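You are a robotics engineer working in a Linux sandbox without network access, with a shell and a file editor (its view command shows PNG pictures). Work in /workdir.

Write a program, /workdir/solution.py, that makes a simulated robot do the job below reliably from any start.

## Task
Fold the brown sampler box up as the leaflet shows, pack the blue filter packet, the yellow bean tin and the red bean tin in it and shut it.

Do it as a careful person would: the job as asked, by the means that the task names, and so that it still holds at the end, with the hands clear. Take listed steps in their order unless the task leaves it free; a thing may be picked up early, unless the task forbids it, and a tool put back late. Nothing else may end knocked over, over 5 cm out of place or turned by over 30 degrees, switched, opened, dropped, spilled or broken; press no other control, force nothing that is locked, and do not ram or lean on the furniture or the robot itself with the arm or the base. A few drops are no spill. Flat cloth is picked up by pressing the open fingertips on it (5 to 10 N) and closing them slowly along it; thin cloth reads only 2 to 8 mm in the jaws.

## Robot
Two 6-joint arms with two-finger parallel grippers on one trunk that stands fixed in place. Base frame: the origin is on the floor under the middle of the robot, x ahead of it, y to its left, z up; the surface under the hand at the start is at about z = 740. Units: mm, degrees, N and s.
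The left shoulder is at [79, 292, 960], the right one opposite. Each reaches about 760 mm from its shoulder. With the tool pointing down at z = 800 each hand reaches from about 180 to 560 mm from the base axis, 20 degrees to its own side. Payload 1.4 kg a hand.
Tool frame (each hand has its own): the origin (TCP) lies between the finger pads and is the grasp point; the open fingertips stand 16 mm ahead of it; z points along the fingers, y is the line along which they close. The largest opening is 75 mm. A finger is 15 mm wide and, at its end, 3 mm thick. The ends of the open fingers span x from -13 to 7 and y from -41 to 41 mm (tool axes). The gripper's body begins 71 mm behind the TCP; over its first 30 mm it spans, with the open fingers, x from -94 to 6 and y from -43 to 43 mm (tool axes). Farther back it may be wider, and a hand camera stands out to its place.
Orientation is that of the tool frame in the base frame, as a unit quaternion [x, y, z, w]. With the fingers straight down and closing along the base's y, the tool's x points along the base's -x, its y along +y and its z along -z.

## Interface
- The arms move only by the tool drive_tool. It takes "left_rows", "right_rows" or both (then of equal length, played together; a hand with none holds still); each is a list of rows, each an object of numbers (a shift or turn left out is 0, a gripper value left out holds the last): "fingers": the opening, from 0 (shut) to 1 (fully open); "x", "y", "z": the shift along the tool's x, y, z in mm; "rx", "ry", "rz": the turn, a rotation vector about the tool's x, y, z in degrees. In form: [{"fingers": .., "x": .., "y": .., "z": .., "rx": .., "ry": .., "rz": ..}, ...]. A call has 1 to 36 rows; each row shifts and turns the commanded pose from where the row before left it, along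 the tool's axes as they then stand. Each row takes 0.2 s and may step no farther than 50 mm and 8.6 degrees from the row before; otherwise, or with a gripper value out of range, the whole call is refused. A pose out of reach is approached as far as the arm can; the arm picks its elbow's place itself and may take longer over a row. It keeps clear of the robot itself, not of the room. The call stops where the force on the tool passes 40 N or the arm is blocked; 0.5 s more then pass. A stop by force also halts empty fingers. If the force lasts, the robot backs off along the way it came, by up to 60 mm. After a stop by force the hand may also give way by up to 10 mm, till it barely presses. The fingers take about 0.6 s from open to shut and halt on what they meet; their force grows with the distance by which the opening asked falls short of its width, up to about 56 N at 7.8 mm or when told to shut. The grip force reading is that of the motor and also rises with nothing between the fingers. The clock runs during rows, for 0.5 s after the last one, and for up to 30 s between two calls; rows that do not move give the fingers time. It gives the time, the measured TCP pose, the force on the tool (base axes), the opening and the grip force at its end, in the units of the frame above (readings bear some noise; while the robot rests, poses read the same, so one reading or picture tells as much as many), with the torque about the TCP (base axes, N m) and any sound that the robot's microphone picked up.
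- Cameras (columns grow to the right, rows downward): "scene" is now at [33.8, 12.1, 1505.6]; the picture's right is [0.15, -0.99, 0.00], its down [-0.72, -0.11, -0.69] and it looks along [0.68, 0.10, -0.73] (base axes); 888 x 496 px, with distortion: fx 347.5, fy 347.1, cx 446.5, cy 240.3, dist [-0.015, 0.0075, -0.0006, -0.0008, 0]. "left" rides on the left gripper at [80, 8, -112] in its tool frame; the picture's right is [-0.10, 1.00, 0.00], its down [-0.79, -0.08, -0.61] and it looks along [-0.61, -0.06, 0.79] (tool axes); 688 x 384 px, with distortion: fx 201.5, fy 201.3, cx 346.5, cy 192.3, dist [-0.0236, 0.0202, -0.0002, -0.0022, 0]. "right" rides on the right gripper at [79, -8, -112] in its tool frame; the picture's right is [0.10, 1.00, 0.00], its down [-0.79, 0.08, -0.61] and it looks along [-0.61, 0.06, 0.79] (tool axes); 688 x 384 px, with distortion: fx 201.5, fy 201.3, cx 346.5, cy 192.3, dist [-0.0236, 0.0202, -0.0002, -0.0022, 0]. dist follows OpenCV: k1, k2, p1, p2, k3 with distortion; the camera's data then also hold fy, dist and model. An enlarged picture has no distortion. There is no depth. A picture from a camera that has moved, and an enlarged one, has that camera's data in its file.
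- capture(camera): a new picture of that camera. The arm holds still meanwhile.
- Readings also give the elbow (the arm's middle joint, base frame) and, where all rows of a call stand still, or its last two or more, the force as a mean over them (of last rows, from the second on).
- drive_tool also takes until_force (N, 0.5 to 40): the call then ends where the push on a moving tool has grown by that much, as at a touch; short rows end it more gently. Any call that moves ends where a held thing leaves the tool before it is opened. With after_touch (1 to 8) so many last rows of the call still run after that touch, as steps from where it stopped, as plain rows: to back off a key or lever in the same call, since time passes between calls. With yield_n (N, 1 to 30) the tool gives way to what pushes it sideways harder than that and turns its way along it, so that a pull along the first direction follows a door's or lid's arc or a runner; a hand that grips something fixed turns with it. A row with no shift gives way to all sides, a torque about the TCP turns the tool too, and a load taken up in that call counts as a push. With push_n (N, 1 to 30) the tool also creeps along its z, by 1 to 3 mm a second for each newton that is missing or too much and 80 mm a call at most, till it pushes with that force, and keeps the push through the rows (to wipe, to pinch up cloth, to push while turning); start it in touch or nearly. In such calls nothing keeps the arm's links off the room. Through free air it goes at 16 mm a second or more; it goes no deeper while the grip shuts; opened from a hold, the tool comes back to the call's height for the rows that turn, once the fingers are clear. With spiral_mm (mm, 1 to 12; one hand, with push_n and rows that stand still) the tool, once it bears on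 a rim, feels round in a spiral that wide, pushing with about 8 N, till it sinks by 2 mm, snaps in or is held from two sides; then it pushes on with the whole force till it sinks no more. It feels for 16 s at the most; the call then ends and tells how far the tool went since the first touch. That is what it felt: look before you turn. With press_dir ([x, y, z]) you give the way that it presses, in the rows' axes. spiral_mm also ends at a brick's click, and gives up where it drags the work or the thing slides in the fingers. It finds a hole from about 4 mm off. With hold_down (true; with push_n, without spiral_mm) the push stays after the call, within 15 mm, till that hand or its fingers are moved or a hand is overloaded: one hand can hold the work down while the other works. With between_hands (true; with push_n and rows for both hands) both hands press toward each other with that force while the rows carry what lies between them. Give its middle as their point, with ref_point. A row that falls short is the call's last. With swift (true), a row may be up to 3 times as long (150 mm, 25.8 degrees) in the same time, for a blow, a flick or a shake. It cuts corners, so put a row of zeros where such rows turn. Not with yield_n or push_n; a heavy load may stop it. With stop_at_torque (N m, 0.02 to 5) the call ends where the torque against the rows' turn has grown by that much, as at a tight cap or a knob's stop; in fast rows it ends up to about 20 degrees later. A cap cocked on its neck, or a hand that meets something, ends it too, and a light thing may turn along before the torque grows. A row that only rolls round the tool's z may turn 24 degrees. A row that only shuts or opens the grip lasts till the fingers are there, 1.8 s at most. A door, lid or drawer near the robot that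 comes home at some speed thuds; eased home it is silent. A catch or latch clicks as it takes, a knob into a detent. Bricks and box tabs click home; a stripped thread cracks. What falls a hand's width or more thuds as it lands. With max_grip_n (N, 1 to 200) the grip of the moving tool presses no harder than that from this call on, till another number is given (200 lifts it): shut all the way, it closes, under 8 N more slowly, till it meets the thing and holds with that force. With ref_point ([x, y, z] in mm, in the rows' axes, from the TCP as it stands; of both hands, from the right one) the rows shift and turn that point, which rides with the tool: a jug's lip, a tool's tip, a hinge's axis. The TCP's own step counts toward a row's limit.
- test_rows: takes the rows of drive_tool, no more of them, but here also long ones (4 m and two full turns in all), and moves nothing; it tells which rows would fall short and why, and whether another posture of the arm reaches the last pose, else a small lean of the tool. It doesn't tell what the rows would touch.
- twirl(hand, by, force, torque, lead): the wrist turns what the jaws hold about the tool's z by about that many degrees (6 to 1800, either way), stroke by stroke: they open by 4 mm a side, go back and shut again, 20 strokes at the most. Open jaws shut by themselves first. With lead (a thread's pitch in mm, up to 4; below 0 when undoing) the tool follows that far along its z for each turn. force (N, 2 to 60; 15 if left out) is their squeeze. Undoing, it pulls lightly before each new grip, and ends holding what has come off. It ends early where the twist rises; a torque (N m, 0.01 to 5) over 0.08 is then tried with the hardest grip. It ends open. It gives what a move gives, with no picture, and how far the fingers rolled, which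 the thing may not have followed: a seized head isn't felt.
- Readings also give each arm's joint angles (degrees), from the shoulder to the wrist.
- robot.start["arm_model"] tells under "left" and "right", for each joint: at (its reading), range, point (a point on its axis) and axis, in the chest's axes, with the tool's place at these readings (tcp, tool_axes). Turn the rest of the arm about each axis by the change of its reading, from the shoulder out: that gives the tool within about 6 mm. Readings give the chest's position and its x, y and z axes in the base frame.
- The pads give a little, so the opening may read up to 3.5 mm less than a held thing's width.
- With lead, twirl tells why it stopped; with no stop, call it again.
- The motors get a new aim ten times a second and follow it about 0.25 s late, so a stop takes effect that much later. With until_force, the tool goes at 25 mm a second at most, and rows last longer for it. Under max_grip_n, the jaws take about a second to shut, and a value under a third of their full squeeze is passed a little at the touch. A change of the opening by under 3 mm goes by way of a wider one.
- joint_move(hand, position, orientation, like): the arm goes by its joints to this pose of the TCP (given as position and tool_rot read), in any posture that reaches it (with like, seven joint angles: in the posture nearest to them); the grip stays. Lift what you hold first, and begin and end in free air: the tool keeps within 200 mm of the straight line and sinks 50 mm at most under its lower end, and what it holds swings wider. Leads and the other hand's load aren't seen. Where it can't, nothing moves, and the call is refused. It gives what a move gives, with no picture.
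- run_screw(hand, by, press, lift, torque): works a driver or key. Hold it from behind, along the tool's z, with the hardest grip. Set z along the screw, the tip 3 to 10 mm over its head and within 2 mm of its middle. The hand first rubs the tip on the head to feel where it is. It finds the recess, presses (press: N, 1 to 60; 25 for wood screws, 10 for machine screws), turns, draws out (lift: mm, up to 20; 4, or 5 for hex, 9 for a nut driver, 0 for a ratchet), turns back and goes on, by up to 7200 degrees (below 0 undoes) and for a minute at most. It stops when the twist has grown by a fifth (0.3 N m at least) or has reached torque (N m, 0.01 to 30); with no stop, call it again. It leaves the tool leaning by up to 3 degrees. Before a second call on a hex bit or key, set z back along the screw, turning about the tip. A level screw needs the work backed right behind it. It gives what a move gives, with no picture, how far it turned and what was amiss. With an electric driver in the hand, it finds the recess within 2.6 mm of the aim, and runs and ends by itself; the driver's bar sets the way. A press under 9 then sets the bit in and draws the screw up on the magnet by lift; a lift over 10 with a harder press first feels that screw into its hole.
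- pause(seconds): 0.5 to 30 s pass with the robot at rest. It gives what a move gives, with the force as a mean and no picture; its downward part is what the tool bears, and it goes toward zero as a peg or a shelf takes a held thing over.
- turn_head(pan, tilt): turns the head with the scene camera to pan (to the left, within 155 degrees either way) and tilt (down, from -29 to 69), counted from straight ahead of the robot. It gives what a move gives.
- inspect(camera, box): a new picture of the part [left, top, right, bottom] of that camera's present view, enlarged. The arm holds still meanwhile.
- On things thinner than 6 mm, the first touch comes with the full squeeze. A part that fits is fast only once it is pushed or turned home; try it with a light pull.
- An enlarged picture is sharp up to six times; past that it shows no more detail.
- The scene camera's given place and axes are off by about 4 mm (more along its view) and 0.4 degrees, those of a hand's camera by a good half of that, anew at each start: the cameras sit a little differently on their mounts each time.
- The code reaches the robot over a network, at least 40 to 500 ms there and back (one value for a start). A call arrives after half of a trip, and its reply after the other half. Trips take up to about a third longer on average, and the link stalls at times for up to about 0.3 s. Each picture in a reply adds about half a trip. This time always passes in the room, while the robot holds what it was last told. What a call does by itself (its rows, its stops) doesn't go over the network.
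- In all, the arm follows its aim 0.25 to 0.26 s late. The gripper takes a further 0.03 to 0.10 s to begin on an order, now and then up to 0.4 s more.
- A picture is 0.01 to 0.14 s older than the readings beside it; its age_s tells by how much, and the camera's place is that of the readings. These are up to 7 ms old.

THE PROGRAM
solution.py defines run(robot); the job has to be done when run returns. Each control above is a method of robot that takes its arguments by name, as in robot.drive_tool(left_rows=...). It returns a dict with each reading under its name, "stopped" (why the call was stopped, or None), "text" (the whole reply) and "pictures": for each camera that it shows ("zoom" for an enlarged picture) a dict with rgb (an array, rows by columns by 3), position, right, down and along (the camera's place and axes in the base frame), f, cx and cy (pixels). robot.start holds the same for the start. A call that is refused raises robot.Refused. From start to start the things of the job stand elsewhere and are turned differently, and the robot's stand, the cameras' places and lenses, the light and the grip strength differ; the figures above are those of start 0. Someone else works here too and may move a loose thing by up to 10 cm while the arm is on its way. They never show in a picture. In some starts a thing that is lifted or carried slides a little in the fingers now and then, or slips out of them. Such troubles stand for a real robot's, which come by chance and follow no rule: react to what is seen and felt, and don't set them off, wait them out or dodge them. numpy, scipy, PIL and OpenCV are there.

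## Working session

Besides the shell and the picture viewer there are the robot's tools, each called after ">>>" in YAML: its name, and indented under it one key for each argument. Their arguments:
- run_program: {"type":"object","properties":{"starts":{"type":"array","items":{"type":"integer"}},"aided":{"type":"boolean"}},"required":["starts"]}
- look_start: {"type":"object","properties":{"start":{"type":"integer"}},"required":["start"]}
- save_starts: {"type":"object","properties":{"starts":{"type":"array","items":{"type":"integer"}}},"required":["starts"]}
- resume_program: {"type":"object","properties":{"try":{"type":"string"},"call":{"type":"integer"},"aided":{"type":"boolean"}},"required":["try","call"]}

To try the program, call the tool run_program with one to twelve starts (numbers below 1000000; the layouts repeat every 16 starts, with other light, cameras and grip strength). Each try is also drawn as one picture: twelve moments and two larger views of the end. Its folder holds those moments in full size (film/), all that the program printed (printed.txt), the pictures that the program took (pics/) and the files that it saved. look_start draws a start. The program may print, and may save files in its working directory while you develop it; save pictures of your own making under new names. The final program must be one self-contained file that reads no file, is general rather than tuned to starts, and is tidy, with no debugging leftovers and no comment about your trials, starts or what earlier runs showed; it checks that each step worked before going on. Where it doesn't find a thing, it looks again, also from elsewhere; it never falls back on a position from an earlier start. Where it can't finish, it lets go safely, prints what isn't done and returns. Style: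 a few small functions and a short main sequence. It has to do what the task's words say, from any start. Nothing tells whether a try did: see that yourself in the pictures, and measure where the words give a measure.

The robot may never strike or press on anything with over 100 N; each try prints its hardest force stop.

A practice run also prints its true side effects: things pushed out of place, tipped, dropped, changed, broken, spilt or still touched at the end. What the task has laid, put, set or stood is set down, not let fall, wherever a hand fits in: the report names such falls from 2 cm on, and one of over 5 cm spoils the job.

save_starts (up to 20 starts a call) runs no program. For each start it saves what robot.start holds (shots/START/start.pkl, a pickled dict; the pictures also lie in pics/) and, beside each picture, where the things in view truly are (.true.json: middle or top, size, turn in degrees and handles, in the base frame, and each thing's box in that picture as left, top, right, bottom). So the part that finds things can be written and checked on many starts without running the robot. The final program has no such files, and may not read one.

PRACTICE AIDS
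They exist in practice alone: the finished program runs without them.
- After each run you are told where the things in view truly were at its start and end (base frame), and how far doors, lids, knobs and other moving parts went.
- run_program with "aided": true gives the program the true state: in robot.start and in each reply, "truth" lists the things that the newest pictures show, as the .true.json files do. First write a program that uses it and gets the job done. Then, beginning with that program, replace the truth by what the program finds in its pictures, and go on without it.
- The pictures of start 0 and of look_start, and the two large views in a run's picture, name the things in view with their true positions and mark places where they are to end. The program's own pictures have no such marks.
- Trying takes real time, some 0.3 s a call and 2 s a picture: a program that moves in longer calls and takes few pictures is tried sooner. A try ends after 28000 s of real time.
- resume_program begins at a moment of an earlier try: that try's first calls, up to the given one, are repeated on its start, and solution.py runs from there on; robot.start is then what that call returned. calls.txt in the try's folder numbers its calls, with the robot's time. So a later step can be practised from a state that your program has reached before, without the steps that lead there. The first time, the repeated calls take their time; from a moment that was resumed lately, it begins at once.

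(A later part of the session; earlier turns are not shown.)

```bash
cd /workdir; wc -l src/*.py; cat src/c_steps.py
```

```text
  395 src/a_arm.py
  106 src/b_model.py
  211 src/b_scene.py
  199 src/b_sight.py
   96 src/b_truth.py
  713 src/c_steps.py
   62 src/z_debug.py
 1782 total
# ---------------------------------------------------------------- holding and carrying the box

DOWN = (0, 0, -1)
Flap = namedtuple("Flap", "x y heading length")  # a place on a crease, the way and the length of the panel beyond it
FLAPS = {"near wall": Flap(-86.5, -55, 180, 53), "far wall": Flap(86.5, -60, 0, 53),
         "near wing": Flap(-82, -265, 180, 44.7), "far wing": Flap(82, -268, 0, 44.7),
         "lid flap": Flap(-20, -316.5, -90, 44.1), "inner wall": Flap(-45, 148, 90, 56.2)}


def crease(box, flap):
    """A frame on a crease: x along the flat panel, away from the crease, and z up."""
    return box @ pose_of(rz(flap.heading), [flap.x, flap.y, 0])


def along(distance, angle):
    """The point (x, z) of a panel at this distance from its crease when it is bent up by the angle."""
    return np.array([distance * cos(angle), distance * sin(angle) + CARD / 2])


def astride(frame, facing, point, roll=0, offset=0, depth=0, lean=0):
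    """A tool pose that closes across a crease, its camera to the side `facing` and rolled about the crease.

    The middle of the fingertips lies `offset` inside of the point (x, z) and `depth` beyond it.
    """
    out, z = np.array([cos(roll), 0, sin(roll)]), np.array([sin(roll), 0, -cos(roll)])
    return frame @ tool([point[0], 0, point[1]] - offset * out + depth * z, z, [0, facing, 0], lean)


def hover(bot, scene, hand, pose, height):
    """Go to above a pose, and make sure that the box has not been moved meanwhile."""
    bot.let_go(hand)
    bot.travel(hand, pose, height)
    if scene.locate() > 12:
        raise Trouble("the box has moved")


def press_on(bot, scene, hand, pose, press, corner=TIP):
    """Keep the box still by pressing the shut fingertips on it."""
    behind = shifted(raised(pose, 6), -85 * pose[:3, 2])
    bot.let_go(hand)
    bot.travel(hand, shifted(behind, [-20, 50 * SIDE[hand], 0]), pose[2, 3] - TABLE + 80)
    bot.go(**{hand: [0, behind, raised(pose, 6)]}, grip=FULL_GRIP)
    bot.go(**{hand: aim(raised(pose, bot.land(hand, pose)), (0, 0, -press), corner)})
    bot.arms[hand].holding = "press"


def hold(bot, scene, hand, spot, tilt):
    """Press on a spot of the flat card, leaning away from the other hand."""
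    side, corner = SIDE[hand], (7, 0, 16)
    if bot.arms[hand].holding != spot:
        press_on(bot, scene, hand, scene.box @ tool(spot, [0, -side * sin(tilt), -cos(tilt)], [0, side, 0], at=corner),
                 20, corner)
        bot.arms[hand].holding = spot


def hold_front(bot, scene):
    """Keep the box still by clamping its finished front wall in the left hand."""
    def pose():
        return astride(crease(scene.box, Flap(35, 91.5, 90, 53)), 1, (-3.5, 20), lean=-15)

    if bot.arms["left"].holding == "clamp":
        return
    hover(bot, scene, "left", pose(), 90)
    bot.go(left=[aim(raised(pose(), 50), width=35), pose(), 0], grip=FULL_GRIP)
    if not 5 < bot.width("left") < 13:
        raise Trouble("the front wall is not in the fingers")
    bot.go(left=aim(pose(), (0, 0, -19)))
    bot.arms["left"].holding = "clamp"


def slide(bot, scene, hand, place):
    """Take the box, which is clamped in the hand, to another place on the table."""
    grip, (far, angle) = inv(scene.box) @ bot.goal(hand), apart(scene.box, place)
    bot.go(**{hand: [box @ grip for box in between(scene.box, place, int(max(far / 15, angle / 3)) + 1)]}, step=40)
    scene.box = place


def stands_at(scene, place):
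    far, angle = apart(scene.box, place)
    return far < 20 and angle < 6


# ---------------------------------------------------------------- walls, wings and flap

def best_facing(arm, poses):
    """The side for the camera that leaves most room for the poses which `poses(facing)` gives."""
    return max((1, -1), key=lambda facing: min(arm.room(arm.within_reach(pose)) for pose in poses(facing)))


def pinch(bot, scene, name, flap, tilt):
    """Start a flat panel on its way up: nip its edge against a finger pressed on the card, and roll the hand."""
    hand, press, angle = "left" if name == "inner wall" else "right", (0, 0, -20), scene.bend(name)
    edge, most = along(flap.length, angle), 30 if angle < 3 else 35

    def start(facing):
        return astride(crease(scene.box, flap), facing, (edge[0] + 7, 0), -2.2 + tilt * (angle < 3), 37.5)

    bot.park(OTHER[hand])
    facing = best_facing(bot.arms[hand], lambda f: [astride(crease(scene.box, flap), f, (u, 0), roll)
                                                    for u, roll in ((25, 0), (10, 35))])
    hover(bot, scene, hand, start(facing), 70)
    scene.expect({name: scene.angles[name] + 8})
    pose, frame = start(facing), crease(scene.box, flap)
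    bot.go(**{hand: [aim(raised(pose, edge[1] + 25), width=75), raised(pose, 7)]}, grip=FULL_GRIP)
    bot.go(**{hand: aim(raised(pose, bot.land(hand, pose)), press)})
    bot.go(**{hand: flap.length - 8}, grip=12)
    finger = np.array([0, -facing * (bot.width(hand) / 2 + 2), 16])
    pivot = apply(inv(frame) @ bot.pose(hand), finger)[[0, 2]]
    inside, rise, way = edge[0] - bot.width(hand) - 2, max(0, edge[1] - 2.5), []
    for roll in np.linspace(0, most, int(np.ceil(most / 8)) + 1)[1:]:
        pad = np.array([inside - rise * sin(roll), CARD / 2 + rise * cos(roll)])
        ahead = pad @ [cos(roll), sin(roll)]
        gap = np.sqrt(max(0, ahead ** 2 - pad @ pad + flap.length ** 2)) - ahead
        way.append(aim(astride(frame, facing, pivot, roll, -gap / 2 - 1), press, finger))
    bot.go(**{hand: way}, grip=12, turn=8.4)
    away = [aim(astride(frame, facing, pivot, most, -gap / 2), (0, 0, -6), finger, bot.width(hand) + 5),
            aim(astride(frame, facing, pivot + [-4, 8], most, -39), width=75),
            astride(frame, facing, pivot + [-4, 14], 15, -39), astride(frame, facing, pivot + [0, 70], 0, -25)]
    bot.go(**{hand: away}, grip=FULL_GRIP)
    scene.look()
    if "far" in name:  # it looks much the same from 20 to 45 degrees
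        scene.angles[name] = min(scene.angles[name], 20 if angle < 3 else max(29, angle))


def loosen(bot, scene, name, flap, angle=23):
    """Pinch a panel till it stands at this angle; one that is hardly higher at the outset has slipped from a clamp."""
    tilts, aims = cycle((0, 0, 0, -1, 1, -2, 0, 2)), iter([angle + 10])
    repeat(bot, scene, f"lifting the {name}", lambda: scene.bend(name) > next(aims, angle),
           lambda: pinch(bot, scene, name, flap, next(tilts)), 16)


def clamp(bot, scene, name, flap, facing):
    """Take a loosened panel by its edge and turn it upright."""
    hand, angle = "right", scene.bend(name)

    def gap(a):
        return (depth * sin(90 - tilt - a) + CARD) / cos(90 - tilt - a)

    def pose(a, deep):
        return astride(crease(scene.box, flap), facing, along(flap.length, a), -tilt, gap(a) / 2, deep)

    for tilt in np.minimum(np.clip(70 - angle, -20, 15), (15, 10, 5)):
        depth = min(24, (along(flap.length, angle)[1] - 4) / cos(tilt))
        if bot.arms[hand].room(pose(angle, depth)) > 0:
            break
    bot.park("left")
    hover(bot, scene, hand, pose(angle, depth), 80)
    scene.expect({name: angle + 10})
    bot.go(right=[aim(pose(angle, -8), width=abs(gap(angle)) + 24), pose(angle, depth)], grip=FULL_GRIP)
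    bot.go(right=0, grip=25)
    upright = astride(crease(scene.box, flap), facing, along(flap.length, 90) + [0, 3], depth=depth)
    bot.go(right=[raised(pose(a, depth), 2) for a in np.linspace(angle, 90 - tilt, 4)[1:]] + [upright], step=8)
    bot.go(right=0, grip=FULL_GRIP)
    if bot.width(hand) < 1.2:
        raise Trouble(f"the {name} is not in the fingers")
    slip = bot.pose(hand)[2, 3] - upright[2, 3] - 1
    if slip > 0:
        bot.go(right=raised(upright, 1.3 * slip))


def bring_home(bot, scene):
    """Take the blank by a side wall to where both hands can work on it; the wall nudges it as it springs back."""
    arm, name = bot.arms["right"], "near wall" if scene.box[0, 3] > 350 else "far wall"
    place = shifted(scene.home, [18 * np.sign(FLAPS[name].x), 0, 0])

    def room(flap, facing):
        return min(arm.room(astride(crease(box, flap), facing, (u, z), roll))
                   for box, u, z, roll in ((scene.box, 35, 10, -15), (scene.box, 10, 0, 35), (place, 0, 30, 0)))

    flap, facing = max(((FLAPS[name]._replace(y=y), facing) for y in (-55, -25, 25, 55) for facing in (1, -1)),
                       key=lambda choice: min(room(*choice), 12))
    loosen(bot, scene, name, flap)
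    clamp(bot, scene, name, flap, facing)
    slide(bot, scene, "right", place)
    bot.go(right=[raised(bot.goal("right"), -3), 45, 45, raised(bot.goal("right"), 60)])
    scene.box = scene.home
    scene.expect({name: 47})
    scene.look()


def overbend(bot, scene, flap, facing, spot, most, press, dwell):
    """Bend the clamped panel far past upright and keep it there for a while, so that it springs back to upright."""
    frame, opening = crease(scene.box, flap), 28
    reach, finger = flap.length - 15, (0, -facing * opening / 2, 16)

    def push(angle, inward=0, down=0):
        face = along(reach, angle) + CARD / 2 * np.array([sin(angle), -cos(angle)])
        return aim(astride(frame, facing, face, 0, opening / 2), frame[:3, :3] @ [-inward, 0, -down], finger)

    hold(bot, scene, "left", spot, 35)
    bot.go(right=aim(astride(frame, facing, along(reach, 90)), width=opening), grip=FULL_GRIP)
    bot.go(right=[push(110, 5, 1), push(130, 4.5, 3), push(148, 4, 5), push(most, press / 3.5, press)], step=8)
    if dwell:
        bot.call("pause", seconds=dwell)
    bot.go(right=[push(angle) for angle in np.linspace(most, 100, 4)[1:]]
           + [astride(frame, facing, along(reach + rise, 90)) for rise in (0, 60)], step=20)
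    bot.let_go("left")
    scene.look()


def fold_wall(bot, scene, name, spot, most, press):
    """Fold a side wall up; its ears splay as they meet the card below."""
    loosen(bot, scene, name, FLAPS[name])
    clamp(bot, scene, name, FLAPS[name], 1)
    slide(bot, scene, "right", shifted(scene.home, [-8 * (name == "near wall"), 0, 0]))
    bot.go(right=raised(bot.goal("right"), -3))
    scene.expect({name: 90, name.replace("wall", "front ear"): -20, name.replace("wall", "back ear"): -20})
    scene.locate()
    overbend(bot, scene, FLAPS[name], 1, spot, most, press, press)


def fold_flap(bot, scene, name, facing, spot, most, dwell):
    """Fold a wing or the flap of the lid up; a second fold is milder, since it adds to the first."""
    most -= 10 * (scene.bend(name) > 75)
    loosen(bot, scene, name, FLAPS[name])
    clamp(bot, scene, name, FLAPS[name], facing)
    bot.go(right=raised(bot.goal("right"), -3))
    scene.locate()
    scene.expect({name: most - 80})
    overbend(bot, scene, FLAPS[name], facing, spot, most, 6, dwell)


# ---------------------------------------------------------------- ears and front wall

# The hand, the signs of the ear's corner, whether its camera is toward the ear's tip, the least and the most
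# that it turns with the ear, and its lean.
Ear = namedtuple("Ear", "hand sx sy facing least most lean")
EARS = {"far front ear": Ear("left", 1, 1, 1, -10, 120, -12), "near front ear": Ear("left", -1, 1, -1, 28, 105, 0),
        "near back ear": Ear("right", -1, -1, -1, 10, 105, -15), "far back ear": Ear("right", 1, -1, 1, -10, 120, 0)}


def at_ear(scene, ear, angle, width=None, z=25, force=0, radius=50):
    """A waypoint with the fingers astride an ear that is bent inward by the angle."""
    def way(angle):
        return np.array([-ear.sx * sin(angle), ear.sy * cos(angle), 0])

    pose = tool([ear.sx * 86.5, ear.sy * 88.2, z] + radius * way(angle), DOWN,
                ear.facing * way(np.clip(angle - 5, ear.least, ear.most)), ear.lean)
    return aim(scene.box @ pose, scene.box[:3, :3] @ way(angle + 90) * force, width=width)


def turn_ear(bot, scene, name):
    """Swing an ear far inward between the open fingers. Drawing a front ear down rights its side wall."""
    ear, start = EARS[name], scene.bend(name)
    hand, wall, splayed = ear.hand, "far wall" if ear.sx > 0 else "near wall", start < ear.least - 50
    at = partial(at_ear, scene, ear._replace(facing=1, least=-10, most=20, lean=0) if splayed else ear)
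    if hand == "left":
        hold(bot, scene, "right", (0, -50, 3), 38)
    else:
        hold_front(bot, scene)
    hover(bot, scene, hand, at(start).pose, 95)
    scene.expect({wall: scene.angles[wall], name: 10 if splayed else 88})
    bot.go(**{hand: [at(start, 38, 75), at(start)]}, step=20, grip=FULL_GRIP)
    if splayed:
        bot.go(**{hand: [at(-10), at(15), at(40, 24), at(60), at(35, 38), at(20), at(20, None, 95)]}, step=20)
        return scene.look()
    swing = [at(angle, width, force=1.5)
             for angle, width in ((15, None), (35, None), (55, 20), (75, 12), (95, 12), (115, None)) if angle > start]
    swing += ([at(132, 17, 28, 2, 55), at(147, None, 32, 2.3, 62)] if ear.sx > 0 else
              [at(132, 16, 25, 2.5, 51), at(152, None, 25, 3, 52)])
    bot.go(**{hand: swing}, step=12)
    bot.call("pause", seconds=12)
    bot.go(**{hand: [at(130, None, 28, 0, 54), at(110, None, 32, 0, 48), at(93, None, 36, 0, 45)]}, step=20)
    if "front" in name:
        bot.go(**{hand: 0}, grip=8)
        bot.go(**{hand: at(93, None, 18, 0, 45)}, step=6)
    bot.go(**{hand: [20, 20, at(93, None, 95)]}, grip=FULL_GRIP)
    scene.look()


FRONT = Flap(0, 91.5, 90, 53)


def jaws(frame, point, tilt, width, finger, force=(0, 0)):
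    """A waypoint of the left hand at the front wall, with its outer (1) or inner (-1) fingertip at the point."""
    return aim(astride(frame, 1, point, -tilt, finger * width / 2, lean=-15), frame[:3, :3] @ [force[0], 0, force[1]],
               width=width)


def over_front(scene, offset, tilt):
    """The front wall's crease, corrected for a hand with this tilt by the height at which it felt the table."""
    return raised(crease(scene.box, FRONT), 0.35 * offset - 2.6 * min(1, tilt / 35))


def under_front(frame, radius, angle, width):
    """A waypoint with the back of the upper fingertip against the outer face of the rising front."""
    return aim(astride(frame, 1, along(radius, angle), -50, -width / 2 - 3, lean=-15), width=width)


def on_inner_wall(scene, offset, *stations):
    """A way for the inner fingertip on the inner wall, while the outer one backs the upright front wall.

    Each station gives the bends of wall top and inner wall, the fingertip's distance from the crease between
    them, the hand's tilt, the outer finger's gap, and the force outward and upward.
    """
    def toward(angle):
        return np.array([-sin(angle), cos(angle)])

    way = []
    for top, inner, distance, tilt, gap, *force in np.vstack([np.linspace(a, b, 4)[1:]
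                                                              for a, b in zip(stations, stations[1:])]):
< truncated lines 311-382 >
..._front(bot, scene):
    """Press on the top of a front wall that stands but has not clicked."""
    scene.expect({"front wall": 90})
    press_on(bot, scene, "left", astride(crease(scene.box, FRONT), 1, (-6, 56), lean=-15), 22)
    bot.let_go("left")
    scene.look()


def lock_front(bot, scene):
    if not front_stands(scene):
        roll_front(bot, scene)
    if front_stands(scene) and bot.clicks < 2:
        press_front(bot, scene)


def front_stands(scene):
    return scene.angles["front wall"] > 84 and scene.bend("inner wall") > 168


def move_over(bot, scene):
    """Slide the tray to the left, so that the left hand can reach the lid."""
    bot.park("right")
    hold_front(bot, scene)
    bot.go(left=raised(bot.goal("left"), 2))
    slide(bot, scene, "left", scene.second_home)
    bot.go(left=[raised(bot.goal("left"), -2), 35, 35, raised(bot.goal("left"), 75)])
    bot.arms["left"].holding = None
    scene.look()


# ---------------------------------------------------------------- back wall and lid

SLANT = (0, -sin(50), -cos(50))  # the way of the left fingers at the lid's flap


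def lid_frame(back, lid):
    """A frame on the crease between back wall and lid: -y along the lid, z off its inner face."""
    return pose_of(rx(-back), [0, -91.5, CARD / 2]) @ pose_of(rx(-lid), [0, -53.1, 0])


def lift_lid(bot, scene):
    """Lift the lid off the table by its near wing, so that a finger can get behind it."""
    def pose(back, lid):
        return scene.box @ lid_frame(back, lid) @ tool([-82, -110, 20], DOWN, [0, -1, 0], -45)

    back, lid = scene.angles["back wall"], scene.angles["lid"]
    bot.park("right")
    hold(bot, scene, "left", (0, 45, 3), 25)
    hover(bot, scene, "right", pose(back, lid), 100)
    scene.expect({"lid": 0})
    bot.go(right=[aim(raised(pose(back, lid), 45), width=30), pose(back, lid), 0], grip=FULL_GRIP)
    if bot.width("right") < 1.2:
        raise Trouble("the wing is not in the fingers")
    bot.go(right=[pose(*angles) for angles in np.linspace((back, lid), (50, 6), 8)[1:]])
    bot.call("pause", seconds=5)
    bot.go(right=[pose(*angles) for angles in np.linspace((50, 6), (26, 1), 4)[1:]])
    clear = pose(26, 1) @ twist([0, 0, -50, 0, 0, 0])
    bot.go(right=[24, 24, clear, raised(clear, 40)])
    scene.look()


def behind_lid(scene, back, lid, gap=0, press=0):
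    """The shut fingers of the right hand at the lid's outer face, or at its upper edge while it leans back."""
    frame = lid_frame(back, lid)
    if back + lid < 90:
        point = apply(frame, [0, -172, 0]) + [0, -4.4 - gap, -30]
    else:
        point = apply(frame, [0, -142, -4.4 * sin(back + lid) - 1.4 * cos(back + lid) ** 2 - gap])
    return aim(scene.box @ tool(point, [0, sin(16), -cos(16)], [-1, 0, 0]), scene.box[:3, :3] @ frame[:3, 2] * press)


def push_lid(bot, scene, to):
    """Get behind the lid, push the back wall upright and bend the lid over by `to`; gives the angles on the way."""
    start = np.array([scene.angles["back wall"], scene.angles["lid"]])
    hover(bot, scene, "right", behind_lid(scene, *start, 25).pose, 235 * sin(min(start.sum(), 90)) + 25)
    scene.expect({"lid": start[1]})
    middle = np.array([90, max(15, start[1])])
    angles = [*np.linspace(start, middle, 8), *np.linspace(middle, (90, to), int(abs(to - middle[1]) / 7) + 1)[1:]]
    bot.go(right=[behind_lid(scene, *start, 25)._replace(width=0)], grip=FULL_GRIP)
    bot.go(right=[behind_lid(scene, *pair, 0, 1.2) for pair in angles], step=20)
    if bot.miss("right") > 14:
        raise Trouble("the lid does not follow")
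    return angles


def raise_back(bot, scene):
    """Stand the back wall up, with the lid on it, long enough to crease it."""
    hold(bot, scene, "left", (0, 45, 3), 25)
    angles = push_lid(bot, scene, 15)
    bot.call("pause", seconds=15)
    bot.go(right=[behind_lid(scene, *pair) for pair in angles[::-1] if pair[0] > 50]
           + [behind_lid(scene, 45, 3, 20), raised(behind_lid(scene, 45, 3, 20).pose, 70)], step=20)
    scene.look()


def on_flap(scene, lid, flap, force=0):
    """The shut fingers of the left hand on the outer face of the lid's flap."""
    frame = lid_frame(90, lid) @ pose_of(rx(-flap), [0, -171.9, 0])
    return aim(scene.box @ tool(apply(frame, [0, -25, 0]), SLANT, [-1, 0, 0]), scene.box[:3, :3] @ frame[:3, 2] * force)


def tuck_lid(bot, scene):
    """Bend the lid over with one hand while the other leads its flap inside the front wall."""
    flap = scene.angles["lid flap"]
    bot.park("right")
    press_on(bot, scene, "left", scene.box @ tool([0, 82, 56], SLANT, [-1, 0, 0]), 8)
    push_lid(bot, scene, 60)
    bot.arms["left"].holding = None
    bot.go(left=[bot.goal("left"), shifted(bot.goal("left"), [0, 30, 20]), shifted(on_flap(scene, 62, flap).pose, [0, 25, 0])])
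    for stations in (((62, flap), (64, flap + 8), (66, 98), (68, 106), (70, 113)), [(lid, 115) for lid in range(72, 81, 2)]):
        bot.go(right=[behind_lid(scene, 90, lid + 3, 0, 2) for lid, _ in stations],
               left=[on_flap(scene, lid, bend, 2) for lid, bend in stations])
    bot.go(left=shifted(bot.goal("left"), -90 * bot.goal("left")[:3, 2]), step=15)
    bot.go(right=behind_lid(scene, 90, 87, 0, 3), step=6)
    if bot.miss("right") > 13:
        raise Trouble("the lid does not go in")
    press_lid(bot, scene, 93, 5)


def press_lid(bot, scene, angle, press):
    """Press the tucked lid level with the walls, and give its creases time to set."""
    scene.expect({"lid": 90})
    bot.go(right=behind_lid(scene, 90, angle, 0, press), step=6)
    bot.call("pause", seconds=15)
    bot.go(right=[behind_lid(scene, 90, 90, gap) for gap in (0, 15, 40, 80)], step=8)
    bot.call("pause", seconds=3)
    scene.look()


def shut_lid(bot, scene):
    if lid_bend(scene) < 168:
        return tuck_lid(bot, scene)
    hover(bot, scene, "right", behind_lid(scene, 90, 80, 25).pose, 130)
    bot.go(right=behind_lid(scene, 90, 80, 25)._replace(width=0), grip=FULL_GRIP)
    press_lid(bot, scene, 91, 10)


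def lid_bend(scene):
    return scene.angles["back wall"] + scene.angles["lid"]


def lid_shut(scene):
    return scene.angles["back wall"] > 82 and lid_bend(scene) > 177


# ---------------------------------------------------------------- the goods

# Where each is to lie in the box, and the way in which the fingers close on it there.
PLACES = {"blue filter packet": (-33, 30, 90), "yellow bean tin": (43, 28, 90), "red bean tin": (0, -40, 0)}


def grip_on(lean, tilt=0, offset=0):
    """The tool's pose on a good, in a frame under the good whose x is the way in which the fingers close."""
    height = 5 + max(0, -lean - 45) + abs(tilt) / 4
    return tool([0, offset, height], [sin(tilt), 0, -cos(tilt)], [0, 1, 0], lean)


PLAIN_GRIP = grip_on(-22)  # the wedge-shaped fingers stand evenly about their tips


def all_grips(name):
    """Ways to take a good that lies very near or very far, the plainest first."""
    choices = product((-22, -32, -40, -46, -50, -5, 10, 25), (0, -4, 4, -8, 8), (0, 4 if "tin" in name else 18))
    return [grip_on(*choice) for choice in sorted(choices, key=lambda c: abs(c[0] + 22) + 3 * abs(c[1]) + c[2])]


def room_at(bot, scene, name, pose):
    """The room that the left arm has in this pose, and that its fingers and camera have among the other goods."""
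    parts = apply(pose, [[0, 42, 16], [0, -42, 16], CAMERA])
    gaps = [(norm(parts - [*other[:2], TABLE + 10], axis=1) - [40, 40, 65]).min()
            for key, other in scene.goods.items() if key != name]
    return min(bot.arms["left"].room(pose), *gaps)


def best_grasp(bot, scene, name, grips):
    """The good's frame and the first of the grips that there is room for, or None."""
    x, y, yaw = scene.goods[name]
    places = [on_table(x, y, yaw + turn) for turn in range(0, 360, 15 if "tin" in name else 180)]
    for grip in grips:
        place = max(places, key=lambda place: room_at(bot, scene, name, place @ grip))
        if room_at(bot, scene, name, place @ grip) > 3:
            return place, grip
    return None


def draw_nearer(bot, scene, name):
    """Hook the shut fingers behind the near end of a good that lies badly for a grasp, and pull it round."""
    arm, (x, y, yaw) = bot.arms["left"], scene.goods[name]
    heading = np.degrees(np.arctan2(y - arm.base[1], x - arm.base[0]))
    yaw = heading + (50 if "tin" in name else (yaw - heading + 90) % 180 - 90)
    end = 0 if "tin" in name else 18 * np.sign(yaw - heading)
    points = apply(on_table(x, y, yaw), [[across, end, 7] for across in (52, 20, -15)])

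    def poses(facing):
        return [arm.within_reach(tool(point, DOWN, rz(heading) @ [0, facing, 0], -22)) for point in points]

    way = poses(best_facing(arm, poses))
    bot.travel("left", way[0], 70)
    bot.go(left=[aim(raised(way[0], 30), width=0), *way, raised(way[-1], 60)], step=12, grip=FULL_GRIP)
    bot.park("left")
    scene.find_goods()


def pick(bot, scene, name, grips):
    """Lift a good with the left hand, watching it on the way down; gives the grip that it took."""
    bot.let_go("left")
    for _ in range(4):
        place, grip = best_grasp(bot, scene, name, grips) or (None, None)
        if place is None:
            raise Trouble(f"the {name} is out of reach")
        bot.travel("left", place @ grip, 75)
        for height in (70, 30):
            bot.go(left=aim(raised(place @ grip, height), width=75), step=15, grip=FULL_GRIP)
            scene.look_at_good(name)
            x, y, yaw = scene.goods[name]
            if norm(place[:2, 3] - [x, y]) > 15:
                break
            place = on_table(x, y, yaw_of(place) + ("tin" not in name) * ((yaw - yaw_of(place) + 90) % 180 - 90))
        else:
            pose = raised(place @ grip, CARD * scene.in_box(place[:, 3]))
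            bot.go(left=[raised(pose, 25), pose], step=7)
            bot.go(left=0, grip=20)
            bot.go(left=raised(pose, 30), step=15)
            check_held(bot, name)
            return grip
    raise Trouble(f"the {name} does not stay put")


def check_held(bot, name):
    if not 44 < bot.width("left") < 60:
        raise Trouble(f"the {name} is not in the fingers")


def put(bot, scene, name, place, grip):
    """Carry the held good to the place, no higher than needed, set it down and let go."""
    pose, start = place @ grip, bot.goal("left")
    height = 68 if scene.in_box(pose[:, 3]) or scene.in_box(start[:, 3]) else 30
    bot.go(left=[raised(start, max(0, pose[2, 3] + height - start[2, 3])), raised(pose, height)], step=25)
    check_held(bot, name)
    bot.go(left=[raised(pose, 12), raised(pose, 1)], step=10)
    opening = bot.width("left") + 11
    bot.go(left=[opening, opening, raised(pose, 80)], step=20, grip=FULL_GRIP)
    scene.goods[name] = np.r_[place[:2, 3], yaw_of(place)]
    scene.look_at_good(name)


def is_aside(bot, scene, name):
    return scene.goods[name][1] > scene.row - 20 and best_grasp(bot, scene, name, [PLAIN_GRIP]) is not None


def set_aside(bot, scene, name):
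    """Move a good out of the way of the folding, to a free place on the left that is in easy reach."""
    if best_grasp(bot, scene, name, all_grips(name)) is None:
        return draw_nearer(bot, scene, name)
    grip = pick(bot, scene, name, all_grips(name))
    others = np.array([good[:2] for key, good in scene.goods.items() if key != name])
    now = yaw_of(bot.goal("left") @ inv(grip))
    places = [on_table(x, scene.row, now + turn) for x in range(int(max(scene.near + 48, 320)), 600, 10)
              if norm(others - [x, scene.row], axis=1).min() > 88 for turn in sorted(range(-150, 151, 15), key=abs)]
    place = max(places, key=lambda place: min(8, room_at(bot, scene, name, place @ grip),
                                              room_at(bot, scene, name, place @ PLAIN_GRIP)))
    put(bot, scene, name, place, grip)


def is_packed(scene, name):
    x, y, _ = apply(inv(scene.box), [*scene.goods[name][:2], TABLE])
    return np.hypot(x - PLACES[name][0], y - PLACES[name][1]) < 12


def pack(bot, scene, name):
    bot.park("right")
    if best_grasp(bot, scene, name, [PLAIN_GRIP]) is None:
        return set_aside(bot, scene, name)
    pick(bot, scene, name, [PLAIN_GRIP])
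    x, y, closing = PLACES[name]
    if not scene.in_box(scene.goods[name]):
        bot.go(left=scene.box @ pose_of(rz(closing), [x, 180, 30]) @ PLAIN_GRIP, step=25)
    put(bot, scene, name, scene.box @ pose_of(rz(closing), [x, y, CARD]), PLAIN_GRIP)


# ---------------------------------------------------------------- the job

def repeat(bot, scene, what, done, action, tries=4):
    """Do an action until the pictures show that it has worked."""
    for _ in range(tries):
        if done():
            return
        try:
            action()
        except Trouble:
            bot.back_off()
            scene.look_again()
    if not done():
        raise GiveUp(what)


def job(bot, scene):
    def step(what, done, action, *arguments, tries=4):
        repeat(bot, scene, what, done, lambda: action(bot, scene, *arguments), tries)

    def bend(name, least, action, *arguments):
        aims = iter(least - 1.5 * np.arange(7))
        step(f"folding the {name}", lambda: scene.bend(name) > next(aims), action, name, *arguments, tries=6)

    for name in sorted(GOODS, key=lambda name: norm(scene.goods[name][:2] - bot.arms["left"].base[:2])):
        step(f"setting the {name} aside", lambda: is_aside(bot, scene, name), set_aside, name, tries=6)
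    step("placing the blank", lambda: stands_at(scene, scene.home), bring_home)
    bend("near wall", 87, fold_wall, (45, 55, 3), 157, 17)
    bend("far wall", 87, fold_wall, (-40, 55, 3), 154, 16)
    loosen(bot, scene, "inner wall", FLAPS["inner wall"], 19)
    bend("far front ear", 82, turn_ear)
    bend("near front ear", 82, turn_ear)
    step("locking the front wall", lambda: front_stands(scene), lock_front)
    bend("near back ear", 85, turn_ear)
    bend("far back ear", 85, turn_ear)
    step("moving the tray", lambda: stands_at(scene, scene.second_home), move_over)
    bend("near wing", 87, fold_flap, 1, (45, -162, 3), 172, 1.5)
    bend("far wing", 87, fold_flap, -1, (-50, -162, 3), 170, 1.5)
    bend("lid flap", 73, fold_flap, -1, (0, -165, 3), 161, 0)
    step("lifting the lid", lambda: lid_bend(scene) > 10, lift_lid)
    step("raising the back wall", lambda: lid_bend(scene) > 32, raise_back, tries=3)
    for name in GOODS:
        step(f"packing the {name}", lambda: is_packed(scene, name), pack, name, tries=6)
    bot.park("left")
    scene.find_goods()
    for name in GOODS:
        step(f"packing the {name}", lambda: scene.in_box(scene.goods[name]), pack, name)
    step("shutting the lid", lambda: lid_shut(scene), shut_lid)


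def run(robot):
    bot = Bot(robot)
    try:
        scene = Scene(bot)
        job(bot, scene)
    except (GiveUp, Trouble) as failure:
        print("Not done:", failure)
        bot.back_off()
    else:
        bot.park("right")
        bot.park("left")
```

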